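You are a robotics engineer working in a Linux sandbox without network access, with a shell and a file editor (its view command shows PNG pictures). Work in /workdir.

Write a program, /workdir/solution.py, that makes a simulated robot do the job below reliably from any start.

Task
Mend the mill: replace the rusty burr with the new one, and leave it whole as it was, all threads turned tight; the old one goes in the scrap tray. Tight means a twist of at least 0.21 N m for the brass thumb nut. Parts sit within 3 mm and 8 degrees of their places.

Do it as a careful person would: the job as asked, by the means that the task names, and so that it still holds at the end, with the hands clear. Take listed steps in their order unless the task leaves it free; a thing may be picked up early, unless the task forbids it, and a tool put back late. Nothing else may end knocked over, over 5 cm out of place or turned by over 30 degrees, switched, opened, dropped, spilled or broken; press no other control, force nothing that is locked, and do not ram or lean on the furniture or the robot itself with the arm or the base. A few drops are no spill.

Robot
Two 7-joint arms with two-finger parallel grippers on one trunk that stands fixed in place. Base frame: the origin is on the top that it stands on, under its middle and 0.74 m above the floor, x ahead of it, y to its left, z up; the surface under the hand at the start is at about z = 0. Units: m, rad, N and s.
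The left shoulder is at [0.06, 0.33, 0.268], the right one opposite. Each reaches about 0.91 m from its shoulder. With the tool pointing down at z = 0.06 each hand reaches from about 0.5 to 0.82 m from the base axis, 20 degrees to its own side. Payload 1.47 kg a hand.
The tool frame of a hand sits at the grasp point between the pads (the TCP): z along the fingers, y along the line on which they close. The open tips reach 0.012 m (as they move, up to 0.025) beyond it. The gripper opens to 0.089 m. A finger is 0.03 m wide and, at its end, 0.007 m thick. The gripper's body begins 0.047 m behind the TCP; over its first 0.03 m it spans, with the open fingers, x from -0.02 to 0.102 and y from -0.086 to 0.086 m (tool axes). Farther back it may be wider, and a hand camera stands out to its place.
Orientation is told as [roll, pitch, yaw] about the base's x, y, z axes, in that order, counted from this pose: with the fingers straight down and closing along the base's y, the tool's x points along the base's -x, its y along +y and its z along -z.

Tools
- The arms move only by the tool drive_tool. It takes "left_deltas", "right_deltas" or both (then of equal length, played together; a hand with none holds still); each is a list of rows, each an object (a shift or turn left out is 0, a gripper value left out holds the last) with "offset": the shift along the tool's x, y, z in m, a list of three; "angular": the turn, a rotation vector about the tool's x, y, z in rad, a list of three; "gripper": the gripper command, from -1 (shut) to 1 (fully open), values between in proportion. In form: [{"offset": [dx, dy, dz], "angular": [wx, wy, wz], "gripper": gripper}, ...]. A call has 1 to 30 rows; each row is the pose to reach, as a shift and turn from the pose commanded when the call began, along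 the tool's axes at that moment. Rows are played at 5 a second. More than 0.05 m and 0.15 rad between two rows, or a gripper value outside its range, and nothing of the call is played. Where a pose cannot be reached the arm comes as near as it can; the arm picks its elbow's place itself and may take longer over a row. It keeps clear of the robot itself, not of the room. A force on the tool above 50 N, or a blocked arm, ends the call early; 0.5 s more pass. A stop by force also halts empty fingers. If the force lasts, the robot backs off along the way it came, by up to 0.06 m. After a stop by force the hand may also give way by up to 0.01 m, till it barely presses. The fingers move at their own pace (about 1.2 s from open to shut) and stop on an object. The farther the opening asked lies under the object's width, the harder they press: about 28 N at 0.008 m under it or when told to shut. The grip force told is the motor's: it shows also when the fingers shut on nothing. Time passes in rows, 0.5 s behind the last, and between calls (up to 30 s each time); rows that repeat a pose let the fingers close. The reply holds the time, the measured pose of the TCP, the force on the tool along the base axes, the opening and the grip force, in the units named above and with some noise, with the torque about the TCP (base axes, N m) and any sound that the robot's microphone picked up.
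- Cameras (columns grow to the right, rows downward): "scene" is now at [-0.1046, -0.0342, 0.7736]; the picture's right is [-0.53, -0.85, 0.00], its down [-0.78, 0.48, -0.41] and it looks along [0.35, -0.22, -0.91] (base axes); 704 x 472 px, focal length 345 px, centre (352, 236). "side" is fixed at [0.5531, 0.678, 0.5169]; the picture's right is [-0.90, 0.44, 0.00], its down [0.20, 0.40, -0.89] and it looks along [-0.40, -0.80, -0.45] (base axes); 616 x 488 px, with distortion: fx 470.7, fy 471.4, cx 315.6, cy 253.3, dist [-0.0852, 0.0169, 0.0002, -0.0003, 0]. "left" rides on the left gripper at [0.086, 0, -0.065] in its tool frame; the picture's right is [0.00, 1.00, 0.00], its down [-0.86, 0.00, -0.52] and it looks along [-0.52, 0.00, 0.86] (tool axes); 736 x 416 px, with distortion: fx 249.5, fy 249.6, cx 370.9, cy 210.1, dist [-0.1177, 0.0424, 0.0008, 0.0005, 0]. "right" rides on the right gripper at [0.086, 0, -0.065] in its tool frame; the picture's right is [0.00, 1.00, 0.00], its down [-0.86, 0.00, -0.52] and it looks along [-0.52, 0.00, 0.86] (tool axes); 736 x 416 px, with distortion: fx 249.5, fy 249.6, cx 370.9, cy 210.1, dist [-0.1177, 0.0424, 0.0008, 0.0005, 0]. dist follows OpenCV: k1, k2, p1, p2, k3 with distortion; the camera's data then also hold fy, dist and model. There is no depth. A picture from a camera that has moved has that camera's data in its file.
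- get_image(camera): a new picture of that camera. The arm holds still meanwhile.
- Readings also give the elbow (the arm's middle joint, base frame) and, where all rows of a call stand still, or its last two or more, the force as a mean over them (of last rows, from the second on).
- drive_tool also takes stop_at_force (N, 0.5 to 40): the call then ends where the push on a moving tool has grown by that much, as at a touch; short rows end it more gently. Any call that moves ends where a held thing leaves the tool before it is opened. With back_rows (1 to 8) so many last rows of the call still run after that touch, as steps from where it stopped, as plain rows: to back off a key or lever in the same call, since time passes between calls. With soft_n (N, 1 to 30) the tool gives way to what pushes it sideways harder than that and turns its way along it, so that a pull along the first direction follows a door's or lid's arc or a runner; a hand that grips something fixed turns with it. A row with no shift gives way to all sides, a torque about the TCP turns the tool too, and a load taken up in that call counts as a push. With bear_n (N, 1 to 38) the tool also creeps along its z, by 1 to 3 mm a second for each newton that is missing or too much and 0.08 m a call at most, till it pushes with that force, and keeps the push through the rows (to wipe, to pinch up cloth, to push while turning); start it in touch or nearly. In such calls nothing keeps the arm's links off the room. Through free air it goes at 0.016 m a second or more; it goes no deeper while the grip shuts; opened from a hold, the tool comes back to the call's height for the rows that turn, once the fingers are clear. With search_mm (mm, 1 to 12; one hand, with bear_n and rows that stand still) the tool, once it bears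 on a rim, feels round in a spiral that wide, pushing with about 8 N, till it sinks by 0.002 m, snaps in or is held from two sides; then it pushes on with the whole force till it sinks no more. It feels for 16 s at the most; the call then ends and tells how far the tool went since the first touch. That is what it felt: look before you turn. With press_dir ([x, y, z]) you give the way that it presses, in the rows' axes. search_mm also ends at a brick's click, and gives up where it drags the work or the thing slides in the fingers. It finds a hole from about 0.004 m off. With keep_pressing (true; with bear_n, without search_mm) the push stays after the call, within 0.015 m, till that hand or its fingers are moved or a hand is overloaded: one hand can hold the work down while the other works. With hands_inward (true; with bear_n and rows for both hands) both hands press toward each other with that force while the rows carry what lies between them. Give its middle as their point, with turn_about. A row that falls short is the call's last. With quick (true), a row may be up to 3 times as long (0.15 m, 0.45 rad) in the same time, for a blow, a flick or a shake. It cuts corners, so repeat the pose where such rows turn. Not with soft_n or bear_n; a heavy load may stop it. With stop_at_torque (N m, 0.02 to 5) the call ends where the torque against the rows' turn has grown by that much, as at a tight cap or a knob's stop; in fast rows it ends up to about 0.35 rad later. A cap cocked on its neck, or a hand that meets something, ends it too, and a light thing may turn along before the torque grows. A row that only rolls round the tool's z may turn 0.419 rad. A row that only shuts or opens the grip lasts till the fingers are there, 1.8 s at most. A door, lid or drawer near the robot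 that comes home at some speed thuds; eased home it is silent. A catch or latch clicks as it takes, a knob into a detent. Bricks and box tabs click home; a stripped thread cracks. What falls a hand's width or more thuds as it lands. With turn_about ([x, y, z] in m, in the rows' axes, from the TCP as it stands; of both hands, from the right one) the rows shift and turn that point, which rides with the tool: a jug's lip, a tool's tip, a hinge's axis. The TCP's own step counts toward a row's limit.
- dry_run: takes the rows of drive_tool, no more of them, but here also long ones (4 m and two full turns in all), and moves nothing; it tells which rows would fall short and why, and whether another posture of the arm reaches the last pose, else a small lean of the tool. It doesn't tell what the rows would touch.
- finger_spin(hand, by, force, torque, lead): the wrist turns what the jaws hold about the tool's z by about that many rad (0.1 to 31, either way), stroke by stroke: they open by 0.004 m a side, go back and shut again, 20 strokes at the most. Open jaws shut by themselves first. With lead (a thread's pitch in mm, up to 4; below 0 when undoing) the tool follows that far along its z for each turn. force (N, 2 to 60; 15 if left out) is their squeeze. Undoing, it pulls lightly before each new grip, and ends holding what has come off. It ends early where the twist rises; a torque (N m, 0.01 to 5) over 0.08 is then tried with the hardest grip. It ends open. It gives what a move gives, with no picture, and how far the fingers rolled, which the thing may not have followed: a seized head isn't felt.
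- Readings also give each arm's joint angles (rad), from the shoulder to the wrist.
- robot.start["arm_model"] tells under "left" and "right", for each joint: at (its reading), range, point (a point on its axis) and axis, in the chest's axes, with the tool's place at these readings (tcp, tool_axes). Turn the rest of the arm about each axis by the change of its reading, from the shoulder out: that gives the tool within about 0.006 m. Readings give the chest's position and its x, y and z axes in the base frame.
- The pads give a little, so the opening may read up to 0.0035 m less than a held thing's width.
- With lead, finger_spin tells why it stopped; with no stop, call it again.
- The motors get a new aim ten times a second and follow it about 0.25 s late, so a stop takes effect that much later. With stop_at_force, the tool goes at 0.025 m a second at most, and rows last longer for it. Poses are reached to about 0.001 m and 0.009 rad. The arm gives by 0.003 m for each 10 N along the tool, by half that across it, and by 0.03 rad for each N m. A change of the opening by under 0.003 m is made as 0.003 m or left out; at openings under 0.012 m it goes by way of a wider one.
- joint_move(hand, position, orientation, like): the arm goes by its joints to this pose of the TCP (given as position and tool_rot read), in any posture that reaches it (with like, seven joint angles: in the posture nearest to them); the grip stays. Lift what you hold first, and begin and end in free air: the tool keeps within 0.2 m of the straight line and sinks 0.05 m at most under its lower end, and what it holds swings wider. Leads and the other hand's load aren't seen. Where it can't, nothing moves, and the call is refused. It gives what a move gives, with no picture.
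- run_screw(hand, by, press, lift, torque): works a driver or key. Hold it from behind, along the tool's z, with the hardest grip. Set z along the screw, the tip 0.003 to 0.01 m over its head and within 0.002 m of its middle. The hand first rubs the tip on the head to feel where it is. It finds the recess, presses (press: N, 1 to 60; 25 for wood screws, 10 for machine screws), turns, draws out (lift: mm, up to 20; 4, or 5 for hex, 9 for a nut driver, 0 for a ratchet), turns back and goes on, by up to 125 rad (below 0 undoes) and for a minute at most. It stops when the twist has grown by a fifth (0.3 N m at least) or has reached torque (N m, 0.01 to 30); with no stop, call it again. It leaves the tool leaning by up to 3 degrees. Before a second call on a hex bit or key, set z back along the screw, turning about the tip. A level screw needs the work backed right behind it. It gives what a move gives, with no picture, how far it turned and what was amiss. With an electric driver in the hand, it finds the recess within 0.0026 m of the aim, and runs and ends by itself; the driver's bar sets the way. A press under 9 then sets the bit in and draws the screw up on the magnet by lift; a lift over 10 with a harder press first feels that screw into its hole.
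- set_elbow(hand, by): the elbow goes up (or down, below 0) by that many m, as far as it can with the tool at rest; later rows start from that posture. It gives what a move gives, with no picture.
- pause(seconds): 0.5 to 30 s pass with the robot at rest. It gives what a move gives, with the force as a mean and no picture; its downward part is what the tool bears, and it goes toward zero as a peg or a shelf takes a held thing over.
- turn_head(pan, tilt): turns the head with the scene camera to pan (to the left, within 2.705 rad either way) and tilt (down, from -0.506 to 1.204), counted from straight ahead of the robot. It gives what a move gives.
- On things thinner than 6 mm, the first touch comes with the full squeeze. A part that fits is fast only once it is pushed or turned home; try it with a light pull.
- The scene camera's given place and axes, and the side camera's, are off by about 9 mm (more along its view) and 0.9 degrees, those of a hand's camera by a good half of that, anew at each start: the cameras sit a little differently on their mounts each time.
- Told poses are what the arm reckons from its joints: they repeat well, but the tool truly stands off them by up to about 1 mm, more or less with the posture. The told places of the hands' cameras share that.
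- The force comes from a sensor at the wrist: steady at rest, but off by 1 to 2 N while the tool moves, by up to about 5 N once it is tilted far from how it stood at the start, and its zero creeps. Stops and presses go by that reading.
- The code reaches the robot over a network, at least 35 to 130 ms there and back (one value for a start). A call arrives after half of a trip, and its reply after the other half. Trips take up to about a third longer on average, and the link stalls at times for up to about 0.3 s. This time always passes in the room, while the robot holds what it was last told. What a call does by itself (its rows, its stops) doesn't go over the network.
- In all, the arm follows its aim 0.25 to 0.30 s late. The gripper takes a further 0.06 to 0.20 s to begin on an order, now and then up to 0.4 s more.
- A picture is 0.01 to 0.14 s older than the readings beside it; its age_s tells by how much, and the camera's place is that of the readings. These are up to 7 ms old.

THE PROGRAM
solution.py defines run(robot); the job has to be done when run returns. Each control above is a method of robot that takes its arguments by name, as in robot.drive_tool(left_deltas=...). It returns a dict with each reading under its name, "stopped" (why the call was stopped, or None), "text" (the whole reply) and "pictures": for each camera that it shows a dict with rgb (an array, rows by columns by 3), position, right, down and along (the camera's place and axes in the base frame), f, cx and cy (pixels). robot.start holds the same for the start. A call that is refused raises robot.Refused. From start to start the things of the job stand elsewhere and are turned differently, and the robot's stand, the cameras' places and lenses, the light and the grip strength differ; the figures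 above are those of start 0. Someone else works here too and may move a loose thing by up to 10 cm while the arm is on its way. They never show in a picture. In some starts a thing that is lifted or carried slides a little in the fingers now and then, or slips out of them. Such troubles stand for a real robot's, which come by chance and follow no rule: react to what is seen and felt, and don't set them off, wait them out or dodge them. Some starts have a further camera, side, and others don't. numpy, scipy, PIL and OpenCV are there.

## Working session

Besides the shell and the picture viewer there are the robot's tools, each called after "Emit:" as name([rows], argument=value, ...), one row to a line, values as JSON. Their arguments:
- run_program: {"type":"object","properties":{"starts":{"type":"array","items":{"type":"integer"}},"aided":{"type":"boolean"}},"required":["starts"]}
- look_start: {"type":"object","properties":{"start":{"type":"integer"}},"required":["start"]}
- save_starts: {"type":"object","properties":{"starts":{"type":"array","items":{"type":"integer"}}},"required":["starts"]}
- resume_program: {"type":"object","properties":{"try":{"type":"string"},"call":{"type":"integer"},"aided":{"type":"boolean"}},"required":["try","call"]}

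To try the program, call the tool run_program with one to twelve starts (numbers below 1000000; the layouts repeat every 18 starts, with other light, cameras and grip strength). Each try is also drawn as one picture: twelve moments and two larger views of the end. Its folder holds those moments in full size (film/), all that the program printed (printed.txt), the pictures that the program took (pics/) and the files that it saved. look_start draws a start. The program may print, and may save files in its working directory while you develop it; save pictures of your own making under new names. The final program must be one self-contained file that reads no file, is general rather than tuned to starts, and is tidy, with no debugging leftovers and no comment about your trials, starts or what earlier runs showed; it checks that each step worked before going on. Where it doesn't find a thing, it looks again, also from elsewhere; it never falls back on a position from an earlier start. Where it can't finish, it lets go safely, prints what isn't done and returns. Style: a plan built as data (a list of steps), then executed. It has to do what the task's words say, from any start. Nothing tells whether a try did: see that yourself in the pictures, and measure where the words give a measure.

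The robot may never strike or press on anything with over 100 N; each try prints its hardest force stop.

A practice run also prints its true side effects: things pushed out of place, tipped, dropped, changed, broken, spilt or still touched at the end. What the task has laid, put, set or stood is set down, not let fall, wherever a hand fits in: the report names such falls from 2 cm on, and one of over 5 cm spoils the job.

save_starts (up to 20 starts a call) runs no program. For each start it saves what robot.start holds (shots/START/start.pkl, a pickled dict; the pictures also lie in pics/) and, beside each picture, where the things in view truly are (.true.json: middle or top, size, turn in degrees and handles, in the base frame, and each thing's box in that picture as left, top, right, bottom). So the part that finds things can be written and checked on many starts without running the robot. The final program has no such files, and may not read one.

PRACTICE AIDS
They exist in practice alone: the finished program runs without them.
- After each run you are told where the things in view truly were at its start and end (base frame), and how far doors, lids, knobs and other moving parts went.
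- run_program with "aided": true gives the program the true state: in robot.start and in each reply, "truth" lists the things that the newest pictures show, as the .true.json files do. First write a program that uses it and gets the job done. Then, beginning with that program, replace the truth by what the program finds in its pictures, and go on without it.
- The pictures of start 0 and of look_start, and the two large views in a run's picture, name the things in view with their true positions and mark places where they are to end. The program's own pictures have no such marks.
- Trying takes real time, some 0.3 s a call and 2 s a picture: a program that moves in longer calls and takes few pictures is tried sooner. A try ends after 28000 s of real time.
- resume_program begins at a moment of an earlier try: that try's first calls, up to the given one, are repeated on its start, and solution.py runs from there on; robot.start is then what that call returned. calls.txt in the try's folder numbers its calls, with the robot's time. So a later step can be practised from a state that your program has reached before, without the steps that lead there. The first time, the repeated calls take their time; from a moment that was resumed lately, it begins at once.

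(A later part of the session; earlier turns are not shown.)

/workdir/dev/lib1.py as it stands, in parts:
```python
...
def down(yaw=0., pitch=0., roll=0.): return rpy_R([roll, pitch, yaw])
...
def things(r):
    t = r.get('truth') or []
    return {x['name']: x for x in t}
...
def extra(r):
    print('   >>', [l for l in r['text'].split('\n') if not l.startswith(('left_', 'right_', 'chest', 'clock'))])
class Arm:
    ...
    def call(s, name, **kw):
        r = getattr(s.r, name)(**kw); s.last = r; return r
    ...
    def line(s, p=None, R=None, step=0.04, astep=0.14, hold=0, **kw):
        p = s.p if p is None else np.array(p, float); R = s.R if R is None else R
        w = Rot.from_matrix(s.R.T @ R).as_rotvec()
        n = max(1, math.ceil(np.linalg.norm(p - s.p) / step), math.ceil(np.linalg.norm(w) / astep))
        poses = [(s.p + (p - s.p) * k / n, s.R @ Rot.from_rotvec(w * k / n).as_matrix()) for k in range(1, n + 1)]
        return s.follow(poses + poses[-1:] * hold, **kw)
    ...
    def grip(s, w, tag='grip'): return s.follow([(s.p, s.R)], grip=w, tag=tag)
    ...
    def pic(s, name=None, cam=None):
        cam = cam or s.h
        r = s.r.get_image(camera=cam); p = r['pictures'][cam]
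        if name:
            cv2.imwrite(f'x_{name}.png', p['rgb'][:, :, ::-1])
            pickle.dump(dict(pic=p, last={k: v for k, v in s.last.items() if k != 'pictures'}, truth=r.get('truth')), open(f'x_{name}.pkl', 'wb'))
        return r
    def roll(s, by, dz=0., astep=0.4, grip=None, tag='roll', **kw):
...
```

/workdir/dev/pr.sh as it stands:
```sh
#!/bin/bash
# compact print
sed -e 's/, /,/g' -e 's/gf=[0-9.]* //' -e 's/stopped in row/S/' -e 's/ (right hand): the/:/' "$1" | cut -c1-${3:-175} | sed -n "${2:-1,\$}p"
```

Emit:
resume_program(try="runs/008_start7", call=126, aided=true)

```text
start 7: the program ran to its end; ended at 313 s after 59 calls; force stops 0; side effects: cm nut is still touched; picture: runs/009_start7/film.png
truly, at the start (base frame, m): coffee mill middle [0.309, -0.104, 0.083], turned -75.0 degrees; new burr middle [0.368, -0.341, 0.029], turned 75.0 degrees; mill crank middle [0.318, -0.141, 0.161], turned -75.0 degrees; brass thumb nut middle [0.309, -0.104, 0.162], turned -75.0 degrees; rusty burr middle [0.309, -0.104, 0.123], turned -75.0 degrees; scrap top [0.34, -0.49, 0.004], turned -90.0 degrees; scrap tray middle [0.34, -0.49, 0.013], turned -90.0 degrees; leaflet middle [0.588, 0.157, 0.133], turned -104.0 degrees
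truly, at the end (base frame, m): coffee mill middle [0.309, -0.104, 0.083], turned -75.0 degrees; new burr middle [0.309, -0.103, 0.123], turned 100.0 degrees; mill crank middle [0.315, -0.142, 0.161], turned -82.0 degrees; brass thumb nut middle [0.309, -0.104, 0.162], turned -91.0 degrees; rusty burr middle [0.34, -0.491, 0.033], turned -142.0 degrees; scrap top [0.34, -0.49, 0.004], turned -90.0 degrees; leaflet middle [0.588, 0.157, 0.133], turned -104.0 degrees; scrap tray middle [0.34, -0.49, 0.013], turned -90.0 degrees
] roll e=[ 0.5 -0.3  0. ] p=[0.3092, -0.1038, 0.1803] r=[0.0, -0.002, 0.051] F=[0.2, 0.1, 0.1] T=[-0.01, 0.03, 0.14] w=0.0296 gf=27.7 q37=-0.084,-2.419 
[299.7] roll e=[ 0.5 -0.3  0. ] p=[0.3092, -0.1038, 0.1803] r=[0.0, -0.003, 0.018] F=[0.2, -0.1, 0.1] T=[-0.05, -0.01, 0.19] w=0.0296 gf=27.8 q37=-0.079,-2.389 
[301.0] roll e=[ 0.5 -0.3  0. ] p=[0.3092, -0.1038, 0.1803] r=[0.0, -0.004, -0.012] F=[0.2, 0.2, 0.2] T=[-0.06, -0.01, 0.22] w=0.0296 gf=27.8 q37=-0.073,-2.361 
       coffee mill [0.309, -0.104, 0.083] -75.0 0 [0.0, 0.165]
       mill crank [0.315, -0.142, 0.161] -82.0 0 [0.14, 0.182]
       brass thumb nut [0.309, -0.104, 0.162] -86.0 0 [0.154, 0.171]
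[302.4] roll e=[ 0.5 -0.3  0. ] p=[0.3092, -0.1038, 0.1803] r=[0.0, -0.003, -0.044] F=[0.0, 0.0, 0.3] T=[-0.02, 0.0, 0.18] w=0.0296 gf=27.7 q37=-0.068,-2.332 
[303.7] roll e=[ 0.6 -0.4 -0.1] p=[0.3093, -0.1039, 0.1802] r=[0.0, -0.004, -0.073] F=[0.2, 0.1, 0.1] T=[-0.02, -0.01, 0.17] w=0.0296 gf=28.1 q37=-0.063,-2.304 
[305.0] roll e=[ 0.6 -0.4 -0.1] p=[0.3093, -0.1039, 0.1802] r=[0.0, -0.003, -0.103] F=[0.2, 0.1, 0.1] T=[-0.03, 0.03, 0.14] w=0.0296 gf=28.4 q37=-0.059,-2.274 
[306.3] roll e=[ 0.6 -0.4 -0.1] p=[0.3093, -0.1039, 0.1802] r=[0.0, -0.003, -0.135] F=[0.2, 0.0, 0.4] T=[-0.04, 0.01, 0.04] w=0.0291 gf=27.5 q37=-0.054,-2.246 
       coffee mill [0.309, -0.104, 0.083] -75.0 0 [0.0, 0.165]
       mill crank [0.315, -0.142, 0.161] -82.0 0 [0.14, 0.182]
       brass thumb nut [0.309, -0.104, 0.162] -87.0 0 [0.154, 0.171]
[307.6] roll e=[ 0.5 -0.4 -0.1] p=[0.3092, -0.1039, 0.1802] r=[0.0, -0.003, -0.162] F=[0.1, -0.1, 0.4] T=[-0.05, -0.01, 0.2] w=0.0291 gf=27.9 q37=-0.049,-2.22 
[308.9] roll e=[ 0.5 -0.4 -0.1] p=[0.3092, -0.1039, 0.1802] r=[0.0, -0.004, -0.194] F=[0.2, 0.2, 0.1] T=[-0.09, -0.04, 0.24] w=0.0291 gf=28.2 q37=-0.044,-2.19 
[310.2] roll e=[ 0.5 -0.4 -0.1] p=[0.3092, -0.1039, 0.1802] r=[0.0, -0.004, -0.218] F=[0.0, -0.3, 0.3] T=[-0.03, -0.05, 0.24] w=0.0291 gf=28.0 q37=-0.04,-2.168 
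[311.5] roll e=[ 0.5 -0.4 -0.1] p=[0.3092, -0.1039, 0.1802] r=[0.0, -0.003, -0.246] F=[-0.1, -0.3, 0.5] T=[0.0, 0.0, 0.29] w=0.0289 gf=26.9 q37=-0.035,-2.14 
       coffee mill [0.309, -0.104, 0.083] -75.0 0 [0.0, 0.165]
       mill crank [0.315, -0.142, 0.161] -82.0 0 [0.14, 0.182]
       brass thumb nut [0.309, -0.104, 0.162] -90.0 0 [0.154, 0.171]
[312.9] roll e=[ 0.4 -0.4 -0.1] p=[0.3091, -0.1039, 0.1802] r=[0.0, -0.003, -0.276] F=[0.3, 0.0, -0.1] T=[-0.02, 0.03, 0.35] w=0.0289 gf=27.7 q37=-0.031,-2.112
```

```bash
cd /workdir; dev/pr.sh runs/009_start7/printed.txt '1,$' 150 | grep -v '] grip' | sed 's/q37=[^ ]*//; s/e=\[[^]]*\]//'
```

```text
[209.8] bear  p=[0.3088,-0.1036,0.1884] r=[-0.003,-0.004,0.295] F=[-1.0,-1.1,3.5] T=[0.01,0.0,0.0] w=0.0296  
       brass thumb nut [0.309,-0.104,0.17] -63.0 0 [0.161,0.179]
[214.4] roll  p=[0.3086,-0.104,0.1872] r=[0.002,-0.002,1.175] F=[-2.9,-1.5,2.2] T=[-0.03,-0.04,0.03] w=0.0291  
       coffee mill [0.309,-0.104,0.083] -75.0 0 [0.0,0.165]
       mill crank [0.316,-0.143,0.159] -80.0 5 [0.133,0.184]
       brass thumb nut [0.309,-0.104,0.169] -12.0 0 [0.16,0.177]
[215.9] pull  p=[0.3086,-0.104,0.1872] r=[0.0,-0.002,1.175] F=[0.5,0.3,0.0] T=[-0.03,0.07,-0.01] w=0.0291  S 3: force o
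       brass thumb nut [0.309,-0.104,0.169] -12.0 0 [0.16,0.177]
[217.0]   p=[0.3086,-0.104,0.1872] r=[0.0,-0.002,1.175] F=[0.5,0.4,0.1] T=[-0.03,0.06,-0.03] w=0.0291  
[221.7] roll  p=[0.3093,-0.1044,0.187] r=[0.002,-0.002,0.3] F=[0.2,0.2,-0.1] T=[-0.02,0.02,0.0] w=0.0395  
[226.7] roll  p=[0.3089,-0.1035,0.1858] r=[0.003,0.0,1.178] F=[-2.1,3.0,0.2] T=[-0.03,0.07,0.02] w=0.0299  
       mill crank [0.316,-0.143,0.159] -80.0 5 [0.133,0.184]
       brass thumb nut [0.309,-0.104,0.168] 39.0 0 [0.159,0.176]
[231.4] roll  p=[0.3097,-0.1037,0.1857] r=[0.001,0.0,0.297] F=[0.7,0.2,-0.3] T=[-0.03,0.1,0.0] w=0.04  
[236.8] roll  p=[0.309,-0.1028,0.1846] r=[0.002,0.0,1.176] F=[-0.7,2.3,0.0] T=[0.11,0.15,0.03] w=0.0296  
       mill crank [0.316,-0.143,0.159] -80.0 5 [0.133,0.184]
       brass thumb nut [0.309,-0.104,0.167] 89.0 0 [0.158,0.175]
[241.8] roll  p=[0.3092,-0.1034,0.1853] r=[0.0,-0.001,0.3] F=[0.2,0.3,-0.1] T=[-0.04,0.03,0.0] w=0.0395  
[247.7] roll  p=[0.3089,-0.1033,0.184] r=[0.002,0.0,1.176] F=[-1.8,2.6,0.4] T=[-0.07,0.05,0.03] w=0.0291  
       mill crank [0.316,-0.143,0.159] -80.0 5 [0.133,0.184]
       brass thumb nut [0.309,-0.104,0.166] 139.0 0 [0.157,0.174]
[252.6] roll  p=[0.3091,-0.1042,0.1839] r=[0.002,0.0,0.3] F=[0.1,0.4,-0.1] T=[-0.06,0.0,0.0] w=0.0403  
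[258.1] roll  p=[0.309,-0.1034,0.1825] r=[0.002,0.002,1.176] F=[-1.9,2.3,0.0] T=[0.08,0.09,0.04] w=0.0299  
       mill crank [0.316,-0.143,0.159] -80.0 5 [0.133,0.184]
       brass thumb nut [0.309,-0.104,0.165] -170.0 0 [0.156,0.173]
[263.1] roll  p=[0.3094,-0.1043,0.1827] r=[0.001,-0.002,0.302] F=[0.0,0.3,0.1] T=[-0.04,-0.01,0.01] w=0.04  
[268.8] roll  p=[0.309,-0.1033,0.1814] r=[0.002,0.0,1.174] F=[-2.6,2.1,1.0] T=[0.04,0.03,0.03] w=0.0296  
       mill crank [0.315,-0.142,0.16] -81.0 3 [0.136,0.183]
       brass thumb nut [0.309,-0.104,0.164] -120.0 0 [0.155,0.172]
[273.7] roll  p=[0.3093,-0.1044,0.1813] r=[0.0,-0.002,0.298] F=[0.1,0.0,-0.2] T=[0.0,0.0,0.0] w=0.0395  
[287.6] roll  p=[0.3089,-0.1034,0.1803] r=[0.004,0.0,1.178] F=[-2.7,4.1,-0.2] T=[-0.1,0.07,0.03] w=0.0291  
       mill crank [0.315,-0.142,0.161] -82.0 0 [0.14,0.182]
       brass thumb nut [0.309,-0.104,0.163] -69.0 0 [0.154,0.171]
[292.9] roll  p=[0.3093,-0.1041,0.1804] r=[0.0,-0.001,0.297] F=[0.1,0.1,0.0] T=[0.0,0.0,0.0] w=0.04  
[295.7] roll  p=[0.3092,-0.1038,0.1803] r=[0.0,-0.002,0.096] F=[0.0,0.8,0.3] T=[-0.07,0.02,-0.15] w=0.0299  S 3: to
       mill crank [0.315,-0.142,0.161] -82.0 0 [0.14,0.182]
       brass thumb nut [0.309,-0.104,0.162] -81.0 0 [0.154,0.171]
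SEAT
[297.1] roll  p=[0.3092,-0.1038,0.1803] r=[0.0,-0.002,0.079] F=[0.2,0.0,0.4] T=[-0.03,0.0,0.17] w=0.0299  
[298.4] roll  p=[0.3092,-0.1038,0.1803] r=[0.0,-0.002,0.051] F=[0.2,0.1,0.1] T=[-0.01,0.03,0.14] w=0.0296  
[299.7] roll  p=[0.3092,-0.1038,0.1803] r=[0.0,-0.003,0.018] F=[0.2,-0.1,0.1] T=[-0.05,-0.01,0.19] w=0.0296  
[301.0] roll  p=[0.3092,-0.1038,0.1803] r=[0.0,-0.004,-0.012] F=[0.2,0.2,0.2] T=[-0.06,-0.01,0.22] w=0.0296  
       coffee mill [0.309,-0.104,0.083] -75.0 0 [0.0,0.165]
       mill crank [0.315,-0.142,0.161] -82.0 0 [0.14,0.182]
       brass thumb nut [0.309,-0.104,0.162] -86.0 0 [0.154,0.171]
[302.4] roll  p=[0.3092,-0.1038,0.1803] r=[0.0,-0.003,-0.044] F=[0.0,0.0,0.3] T=[-0.02,0.0,0.18] w=0.0296  
[303.7] roll  p=[0.3093,-0.1039,0.1802] r=[0.0,-0.004,-0.073] F=[0.2,0.1,0.1] T=[-0.02,-0.01,0.17] w=0.0296  
[305.0] roll  p=[0.3093,-0.1039,0.1802] r=[0.0,-0.003,-0.103] F=[0.2,0.1,0.1] T=[-0.03,0.03,0.14] w=0.0296  
[306.3] roll  p=[0.3093,-0.1039,0.1802] r=[0.0,-0.003,-0.135] F=[0.2,0.0,0.4] T=[-0.04,0.01,0.04] w=0.0291  
       coffee mill [0.309,-0.104,0.083] -75.0 0 [0.0,0.165]
       mill crank [0.315,-0.142,0.161] -82.0 0 [0.14,0.182]
       brass thumb nut [0.309,-0.104,0.162] -87.0 0 [0.154,0.171]
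[307.6] roll  p=[0.3092,-0.1039,0.1802] r=[0.0,-0.003,-0.162] F=[0.1,-0.1,0.4] T=[-0.05,-0.01,0.2] w=0.0291  
[308.9] roll  p=[0.3092,-0.1039,0.1802] r=[0.0,-0.004,-0.194] F=[0.2,0.2,0.1] T=[-0.09,-0.04,0.24] w=0.0291  
[310.2] roll  p=[0.3092,-0.1039,0.1802] r=[0.0,-0.004,-0.218] F=[0.0,-0.3,0.3] T=[-0.03,-0.05,0.24] w=0.0291  
[311.5] roll  p=[0.3092,-0.1039,0.1802] r=[0.0,-0.003,-0.246] F=[-0.1,-0.3,0.5] T=[0.0,0.0,0.29] w=0.0289  
       coffee mill [0.309,-0.104,0.083] -75.0 0 [0.0,0.165]
       mill crank [0.315,-0.142,0.161] -82.0 0 [0.14,0.182]
       brass thumb nut [0.309,-0.104,0.162] -90.0 0 [0.154,0.171]
[312.9] roll  p=[0.3091,-0.1039,0.1802] r=[0.0,-0.003,-0.276] F=[0.3,0.0,-0.1] T=[-0.02,0.03,0.35] w=0.0289  
```

```bash
cd /workdir; grep -n '295.7' runs/009_start7/calls.txt; cat > dev/e9.py <<'EOF'
def run(robot):
    a = Arm(robot, 'right')
    a.R = down(0.096)
    def st():
        t = things(a.pic()); print('     nut', t['brass thumb nut']['yaw'], 'crank', t['mill crank']['yaw'], 'mill', t['coffee mill']['yaw'], t['coffee mill']['centre'])
    for tq in (0.2, 0.25, 0.3, 0.35, 0.4, 0.5, 0.6):
        a.grip(0.04); a.call('pause', seconds=0.5); a.grip(0)
        r = a.roll(-0.6, astep=0.02, stop_at_torque=tq, tag=f'tq{tq}'); extra(r); st()
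    r = a.roll(-1.0, astep=0.1); extra(r); st()
EOF
cat dev/lib1.py dev/e9.py > solution.py
```

```text
168:168 295.7 s drive_tool
```

Emit:
resume_program(try="runs/009_start7", call=168, aided=true)

```text
start 7: the program ran to its end; ended at 349 s after 37 calls; force stops 0; side effects: cm nut is still touched; picture: runs/010_start7/film.png
truly, at the start (base frame, m): coffee mill middle [0.309, -0.104, 0.083], turned -75.0 degrees; new burr middle [0.368, -0.341, 0.029], turned 75.0 degrees; mill crank middle [0.318, -0.141, 0.161], turned -75.0 degrees; brass thumb nut middle [0.309, -0.104, 0.162], turned -75.0 degrees; rusty burr middle [0.309, -0.104, 0.123], turned -75.0 degrees; scrap top [0.34, -0.49, 0.004], turned -90.0 degrees; scrap tray middle [0.34, -0.49, 0.013], turned -90.0 degrees; leaflet middle [0.588, 0.157, 0.133], turned -104.0 degrees
truly, at the end (base frame, m): coffee mill middle [0.309, -0.104, 0.083], turned -75.0 degrees; new burr middle [0.309, -0.103, 0.123], turned 100.0 degrees; mill crank middle [0.315, -0.142, 0.161], turned -82.0 degrees; brass thumb nut middle [0.309, -0.104, 0.162], turned -99.0 degrees; rusty burr middle [0.34, -0.491, 0.033], turned -142.0 degrees; scrap top [0.34, -0.49, 0.004], turned -90.0 degrees; leaflet middle [0.588, 0.157, 0.133], turned -104.0 degrees; scrap tray middle [0.34, -0.49, 0.013], turned -90.0 degrees
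 e=[-0.2 -0.1 -0.1] p=[0.3089, -0.1038, 0.1802] r=[0.0, -0.004, -0.283] F=[0.0, 0.2, -0.1] T=[-0.04, -0.02, 0.0] w=0.04 gf=0.0 q37=-0.03,-2.107 
[324.7] grip e=[-0.2 -0.1  0. ] p=[0.3089, -0.1038, 0.1803] r=[0.0, -0.004, -0.283] F=[0.1, 0.2, 0.1] T=[-0.06, -0.05, -0.04] w=0.0289 gf=27.8 q37=-0.03,-2.107 
[326.5] tq0.4 e=[-0.3 -0.1  0. ] p=[0.3088, -0.1038, 0.1803] r=[0.0, -0.004, -0.328] F=[-0.1, 0.4, 0.2] T=[-0.04, 0.02, -0.17] w=0.0289 gf=28.0 q37=-0.023,-2.063 stopped in row 4 (right hand): the torque grew by the amount asked; th
   >> ["right joints allow a turn about the tool's z of: [5.934, -1.047]", 'stopped in row 4 (right hand): the torque grew by the amount asked; the commanded pose is now the measured one']
     nut -93.0 crank -82.0 mill -75.0 [0.309, -0.104, 0.083]
[328.0] grip e=[-0.3 -0.1 -0.1] p=[0.3088, -0.1038, 0.1802] r=[0.0, -0.004, -0.318] F=[0.3, 0.0, 0.0] T=[0.0, 0.03, -0.01] w=0.04 gf=0.1 q37=-0.024,-2.072 
[330.7] grip e=[-0.3 -0.1  0. ] p=[0.3088, -0.1038, 0.1803] r=[0.0, -0.004, -0.318] F=[0.1, 0.0, -0.1] T=[-0.03, -0.02, -0.04] w=0.0289 gf=27.9 q37=-0.024,-2.072 
[333.4] tq0.5 e=[-0.5 -0.1  0. ] p=[0.3086, -0.1038, 0.1804] r=[0.0, -0.005, -0.417] F=[-0.5, 0.6, 0.5] T=[-0.07, 0.03, -0.24] w=0.0291 gf=27.8 q37=-0.007,-1.979 stopped in row 7 (right hand): the torque grew by the amount asked; th
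   >> ["right joints allow a turn about the tool's z of: [5.934, -1.92]", 'stopped in row 7 (right hand): the torque grew by the amount asked; the commanded pose is now the measured one']
     nut -97.0 crank -82.0 mill -75.0 [0.309, -0.104, 0.083]
[334.8] grip e=[-0.5 -0.1 -0.1] p=[0.3086, -0.1038, 0.1803] r=[0.0, -0.005, -0.407] F=[0.5, 0.0, 0.0] T=[0.0, 0.06, 0.0] w=0.0403 gf=0.0 q37=-0.009,-1.988 
[337.4] grip e=[-0.5 -0.1  0. ] p=[0.3086, -0.1038, 0.1804] r=[0.0, -0.005, -0.407] F=[-0.3, -0.2, 0.2] T=[0.24, -0.18, 0.08] w=0.0291 gf=28.0 q37=-0.009,-1.988 
[345.7] tq0.6 e=[-0.7  0.3  0. ] p=[0.3084, -0.1034, 0.1801] r=[0.0, -0.005, -0.988] F=[-0.6, -0.3, 0.4] T=[0.02, -0.02, 0.48] w=0.0291 gf=27.8 q37=0.087,-1.44 
   >> ["right joints allow a turn about the tool's z of: [5.236, -1.745]"]
     nut -99.0 crank -82.0 mill -75.0 [0.309, -0.104, 0.083]
[348.5] roll e=[-0.4  0.  -0.1] p=[0.3087, -0.1037, 0.18] r=[0.003, 0.002, -1.998] F=[1.1, 1.2, -0.2] T=[-0.02, 0.13, 0.31] w=0.0289 gf=27.3 q37=0.244,-0.499 
   >> ["right joints allow a turn about the tool's z of: [4.189, -2.793]"]
     nut -99.0 crank -82.0 mill -75.0 [0.309, -0.104, 0.083]
```

```bash
cd /workdir; dev/pr.sh runs/010_start7/printed.txt '1,$' 200 | grep -v '] grip\|>>' | sed 's/q37=[^ ]*//; s/e=\[[^]]*\]//'; grep -i 'sound\|crack' runs/010_start7/printed.txt
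```

```text
[301.7] tq0.2  p=[0.3091,-0.1037,0.1805] r=[0.0,-0.002,0.042] F=[-0.2,0.5,0.0] T=[-0.1,-0.06,-0.06] w=0.0299  S 4: torque grew by the amount asked; th
     nut -84.0 crank -82.0 mill -75.0 [0.309,-0.104,0.083]
[309.4] tq0.25  p=[0.3091,-0.1038,0.1803] r=[0.0,-0.004,-0.183] F=[-0.2,0.2,0.2] T=[-0.07,-0.11,-0.23] w=0.0291  S 13: torque grew by the amount asked; t
     nut -87.0 crank -82.0 mill -75.0 [0.309,-0.104,0.083]
[315.3] tq0.3  p=[0.309,-0.1038,0.1803] r=[0.0,-0.004,-0.234] F=[-0.1,0.4,0.4] T=[-0.05,0.06,-0.07] w=0.0289  S 4: torque grew by the amount asked; th
     nut -90.0 crank -82.0 mill -75.0 [0.309,-0.104,0.083]
[320.9] tq0.35  p=[0.3089,-0.1038,0.1803] r=[0.0,-0.004,-0.285] F=[0.1,0.6,0.1] T=[0.0,0.07,-0.07] w=0.0289  S 4: torque grew by the amount asked; th
     nut -92.0 crank -82.0 mill -75.0 [0.309,-0.104,0.083]
[326.5] tq0.4  p=[0.3088,-0.1038,0.1803] r=[0.0,-0.004,-0.328] F=[-0.1,0.4,0.2] T=[-0.04,0.02,-0.17] w=0.0289  S 4: torque grew by the amount asked; th
     nut -93.0 crank -82.0 mill -75.0 [0.309,-0.104,0.083]
[333.4] tq0.5  p=[0.3086,-0.1038,0.1804] r=[0.0,-0.005,-0.417] F=[-0.5,0.6,0.5] T=[-0.07,0.03,-0.24] w=0.0291  S 7: torque grew by the amount asked; th
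     nut -97.0 crank -82.0 mill -75.0 [0.309,-0.104,0.083]
[345.7] tq0.6  p=[0.3084,-0.1034,0.1801] r=[0.0,-0.005,-0.988] F=[-0.6,-0.3,0.4] T=[0.02,-0.02,0.48] w=0.0291  
     nut -99.0 crank -82.0 mill -75.0 [0.309,-0.104,0.083]
[348.5] roll  p=[0.3087,-0.1037,0.18] r=[0.003,0.002,-1.998] F=[1.1,1.2,-0.2] T=[-0.02,0.13,0.31] w=0.0289  
     nut -99.0 crank -82.0 mill -75.0 [0.309,-0.104,0.083]
```

```bash
cd /workdir; cat > dev/vis0.py <<'EOF'
import numpy as np, cv2, math, pickle
from scipy.spatial.transform import Rotation as Rot
class View:
    def __init__(s, pic):
        s.rgb = pic['rgb']; s.img = cv2.GaussianBlur(pic['rgb'].astype(np.float32), (0, 0), 0.6)
        A = np.column_stack([pic['right'], pic['down'], pic['along']]); u, _, vt = np.linalg.svd(A)
        s.R0 = u @ vt; s.c0 = np.array(pic['position'], float)
        s.f = np.array([pic['f'], pic.get('fy', pic['f'])]); s.pp = np.array([pic['cx'], pic['cy']], float); s.k = pic.get('dist', np.zeros(5))
        s.mount(np.zeros(6))
    def mount(s, fix):
        s.R = s.R0 @ Rot.from_rotvec(fix[3:6]).as_matrix(); s.c = s.c0 + s.R0 @ fix[:3]
    def project(s, P):
        q = (P - s.c) @ s.R; z = np.maximum(q[..., 2], 1e-4); x = q[..., 0] / z; y = q[..., 1] / z
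        r2 = x * x + y * y; k1, k2, p1, p2, k3 = s.k; g = 1 + r2 * (k1 + r2 * (k2 + r2 * k3))
        return np.stack([x * g + 2 * p1 * x * y + p2 * (r2 + 2 * x * x), y * g + p1 * (r2 + 2 * y * y) + 2 * p2 * x * y], -1) * s.f + s.pp
    def ray(s, uv):
        K = np.array([[s.f[0], 0, s.pp[0]], [0, s.f[1], s.pp[1]], [0, 0, 1]])
        n = cv2.undistortPointsIter(np.array(uv, float).reshape(-1, 1, 2), K, np.array(s.k, float), None, None, (3, 50, 1e-9)).reshape(-1, 2)
        return np.column_stack([n, np.ones(len(n))]) @ s.R.T
    def on(s, uv, z):
        d = s.ray(uv); return s.c + d * ((z - s.c[2]) / d[:, 2:3])
    def sample(s, uv, img=None):
        uv = uv.astype(np.float32)
        return cv2.remap(s.img if img is None else img, uv[..., 0], uv[..., 1], cv2.INTER_LINEAR, borderMode=cv2.BORDER_REPLICATE)
def load(run, name):
    import glob
    d = pickle.load(open(glob.glob(f'/workdir/runs/{run:03d}_*/x_{name}.pkl')[0], 'rb')); v = View(d['pic']); v.last = d['last']; v.truth = d['truth']; v.name = name; return v
EOF
cat > dev/t1.py <<'EOF'
from vis0 import *
from scipy.optimize import least_squares
V = [load(7, f'cal{i}') for i in range(9)]
obs = []
for v in V:
    uv = v.project(np.array([0.309, -0.104, 0.171])); x, y = np.round(uv).astype(int)
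    w = v.img[y-22:y+23, x-22:x+23, 0]
    top = np.percentile(w, 60); m = (w < 0.55 * top).astype(np.uint8)
    n, lab, st, ce = cv2.connectedComponentsWithStats(m)
    k = min(range(1, n), key=lambda k: np.hypot(*(ce[k] - 22)) + 100*(st[k,4]<20))
    obs.append(ce[k] + [x-22, y-22]); print(v.name, uv, obs[-1], st[k,4])
def res(p):
    out = []
    for v, o in zip(V, obs):
        v.mount(p[:6]); out.append(v.project(np.array([p[6], p[7], 0.171])) - o)
    return np.concatenate(out + [p[:3] / 0.003 * .2, p[3:6] / 0.006 * .2])
r = least_squares(res, [0]*6 + [0.309, -0.104], x_scale=0.001); print(np.round(r.x, 4), np.round(r.fun, 2))
res(r.x)
np.save('/workdir/dev/fix7.npy', r.x)
# rectified side elevation: the plane through the axis facing the camera
ims = []
for run, name, ctr, z0 in [(7,'cal8',r.x[6:8],0.06), (7,'nocrank',r.x[6:8],0.06), (7,'empty',r.x[6:8],0.06), (7,'nb2',(0.368,-0.341),-0.034)]:
    v = load(run, name); v.mount(r.x[:6])
    d = np.array(ctr) - v.c[:2]; d /= np.linalg.norm(d); t = np.array([d[1], -d[0]])
    S, Z = np.meshgrid(np.arange(-0.022, 0.022, 0.000125), np.arange(z0+0.13, z0+0.02, -0.000125))
    P = np.stack([ctr[0] + S * t[0], ctr[1] + S * t[1], Z], -1)
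    im = v.sample(v.project(P), v.rgb); im = (255 * (im / 255.) ** 0.6).astype(np.uint8)
    for k in range(0, 110, 5): 
        cv2.line(im, (0, k*8), (12, k*8), (255,255,0)); cv2.putText(im, f'{(z0+0.13)*1000-k:.0f}', (14, k*8+4), 0, 0.35, (255,255,0))
    for k in range(-20, 21, 5): cv2.line(im, (176+k*8, 0), (176+k*8, 12), (255,255,0))
    ims.append(im)
cv2.imwrite('/workdir/v/m.png', np.hstack(ims)[:, :, ::-1])
EOF
cd dev; python3 t1.py
```

```text
cal0 [370.598793   202.06135626] [367.5        208.54166667] 48
cal1 [369.83105802 260.94727027] [365.91970803 268.03649635] 137
cal2 [370.31142806 261.56797602] [366.14925373 268.35074627] 134
cal3 [368.58860637 260.61945789] [364.25362319 267.7826087 ] 138
cal4 [370.8406641  259.51433354] [365.6097561  265.98373984] 123
cal5 [371.27809457 260.33251329] [366.6  266.65] 120
cal6 [371.47414608 201.4410086 ] [367.70454545 206.79545455] 44
cal7 [370.41188029 201.61156991] [366.45614035 208.66666667] 57
cal8 [370.39405188 290.93957267] [365.52439024 298.43292683] 164
[ 0.0016 -0.0026 -0.0022  0.0096  0.0057  0.003   0.3087 -0.104 ] [-0.03 -0.2   0.31 -0.26  0.13  0.41 -0.33 -0.    0.22  0.28  0.02 -0.
 -0.1   0.49  0.07 -0.51 -0.25 -0.24  0.1  -0.18 -0.15  0.32  0.19  0.1 ]
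```

View /workdir/v/m.png

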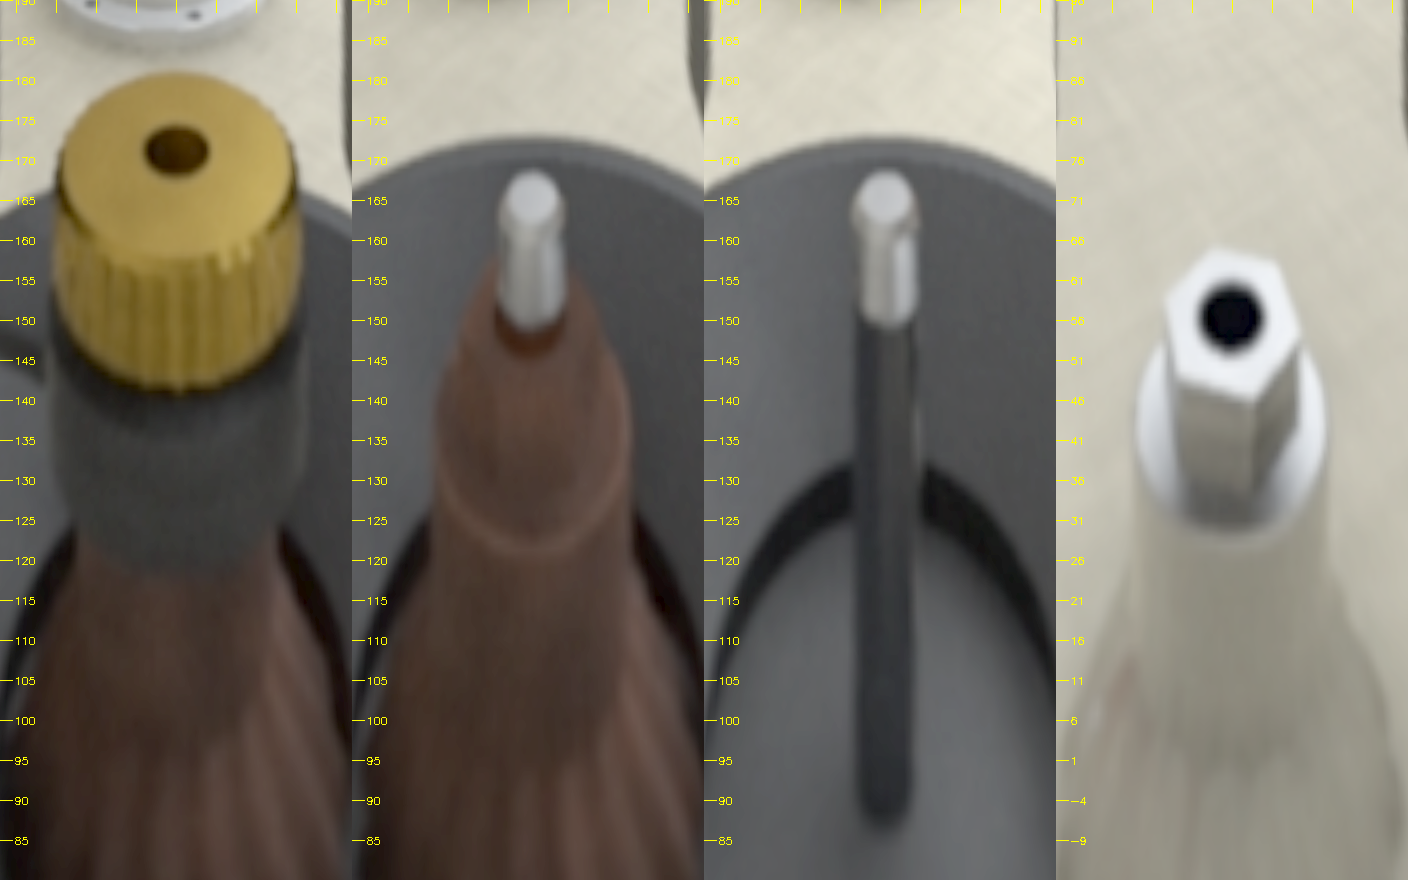

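```bash
cd /workdir/dev; cat > t2.py <<'EOF'
from vis0 import *
fix = np.load('fix7.npy')
def plan(v, ctr, z, half, res=0.0002, yaw=0, g=0.55):
    a = np.arange(-half, half, res); X, Y = np.meshgrid(a, -a); c, s = math.cos(yaw), math.sin(yaw)
    P = np.stack([ctr[0] + c*X - s*Y, ctr[1] + s*X + c*Y, np.full_like(X, z)], -1)
    im = v.sample(v.project(P), v.rgb); return (255 * (im / 255.) ** g).astype(np.uint8)
def edges(v, P, T, L):
    uv = v.project(P); t = v.project(P + 1e-4 * T) - uv; t /= np.linalg.norm(t, axis=1)[:, None]; n = t[:, ::-1] * [1, -1]
    s = np.arange(-L - 0.5, L + 0.51, 0.25)
    pr = sum(v.sample(uv[:, None] + s[None, :, None] * n[:, None] + k * t[:, None]) for k in (-1, 0, 1)) / 3
    g = np.linalg.norm(pr[:, 4:] - pr[:, :-4], axis=2); s = s[2:-2]
    k = np.clip(np.argmax(g, 1), 1, len(s) - 2); i = np.arange(len(k))
    a, b, c = g[i, k-1], g[i, k], g[i, k+1]
    d = s[k] + 0.25 * np.clip((a - c) / (2 * (a - 2*b + c) - 1e-9), -1, 1)
    return uv + d[:, None] * n, n, b
from scipy.optimize import least_squares
def fitdim(name, views, fn, p0, Ls=(4, 3, 2, 1.5), thr=5):
    p = np.array(p0, float)
    for L in Ls:
        E = [edges(v, *fn(p, v), L) for v in views]
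        def res(q): return np.concatenate([((v.project(fn(q, v)[0]) - u) * n).sum(1) * (g > thr) for v, (u, n, g) in zip(views, E)])
        r = least_squares(res, p, loss='cauchy', f_scale=0.4, x_scale=0.001); p = r.x
    f = r.fun[r.fun != 0]
    print(name, np.round(p * 1000, 2), 'n', len(f), 'med', np.round(np.median(abs(f)), 2)); return p
def circ(c, r, z, v=None, side=0, span=1.2):
    if side: a0 = math.atan2(*(side * (v.c[:2] - c))[::-1]); a = a0 + np.linspace(-span, span, 50)
    else: a = np.linspace(0, 6.283, 100)
    return np.column_stack([c[0] + r*np.cos(a), c[1] + r*np.sin(a), z + 0*a]), np.column_stack([-np.sin(a), np.cos(a), 0*a])
def L(run, names):
    V = [load(run, n) for n in names]
    for v in V: v.mount(fix[:6])
    return V
if __name__ == '__main__':
    V = L(7, [f'cal{i}' for i in range(9)] + ['over0']); m = fix[6:8]; yaw = math.radians(-75)
    ims = [plan(V[i], m, z, 0.095, 0.0004, yaw) for i, z in ((0, 0.09), (6, 0.09), (7, 0.09), (0, 0.125), (6, 0.125), (7, 0.125))]
    for im in ims:
        for k in range(0, 19): cv2.line(im, (int(12.5+k*25), 0), (int(12.5+k*25), 8), (255,255,0))
        cv2.rectangle(im, (237-165, 237-165), (237+165, 237+165), (0,255,0)); cv2.circle(im, (237,237), 140, (255,0,0))
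    cv2.imwrite('../v/m.png', np.vstack([np.hstack(ims[:3]), np.hstack(ims[3:])])[:, :, ::-1])
EOF
python3 t2.py
```

```text
(no output)
```

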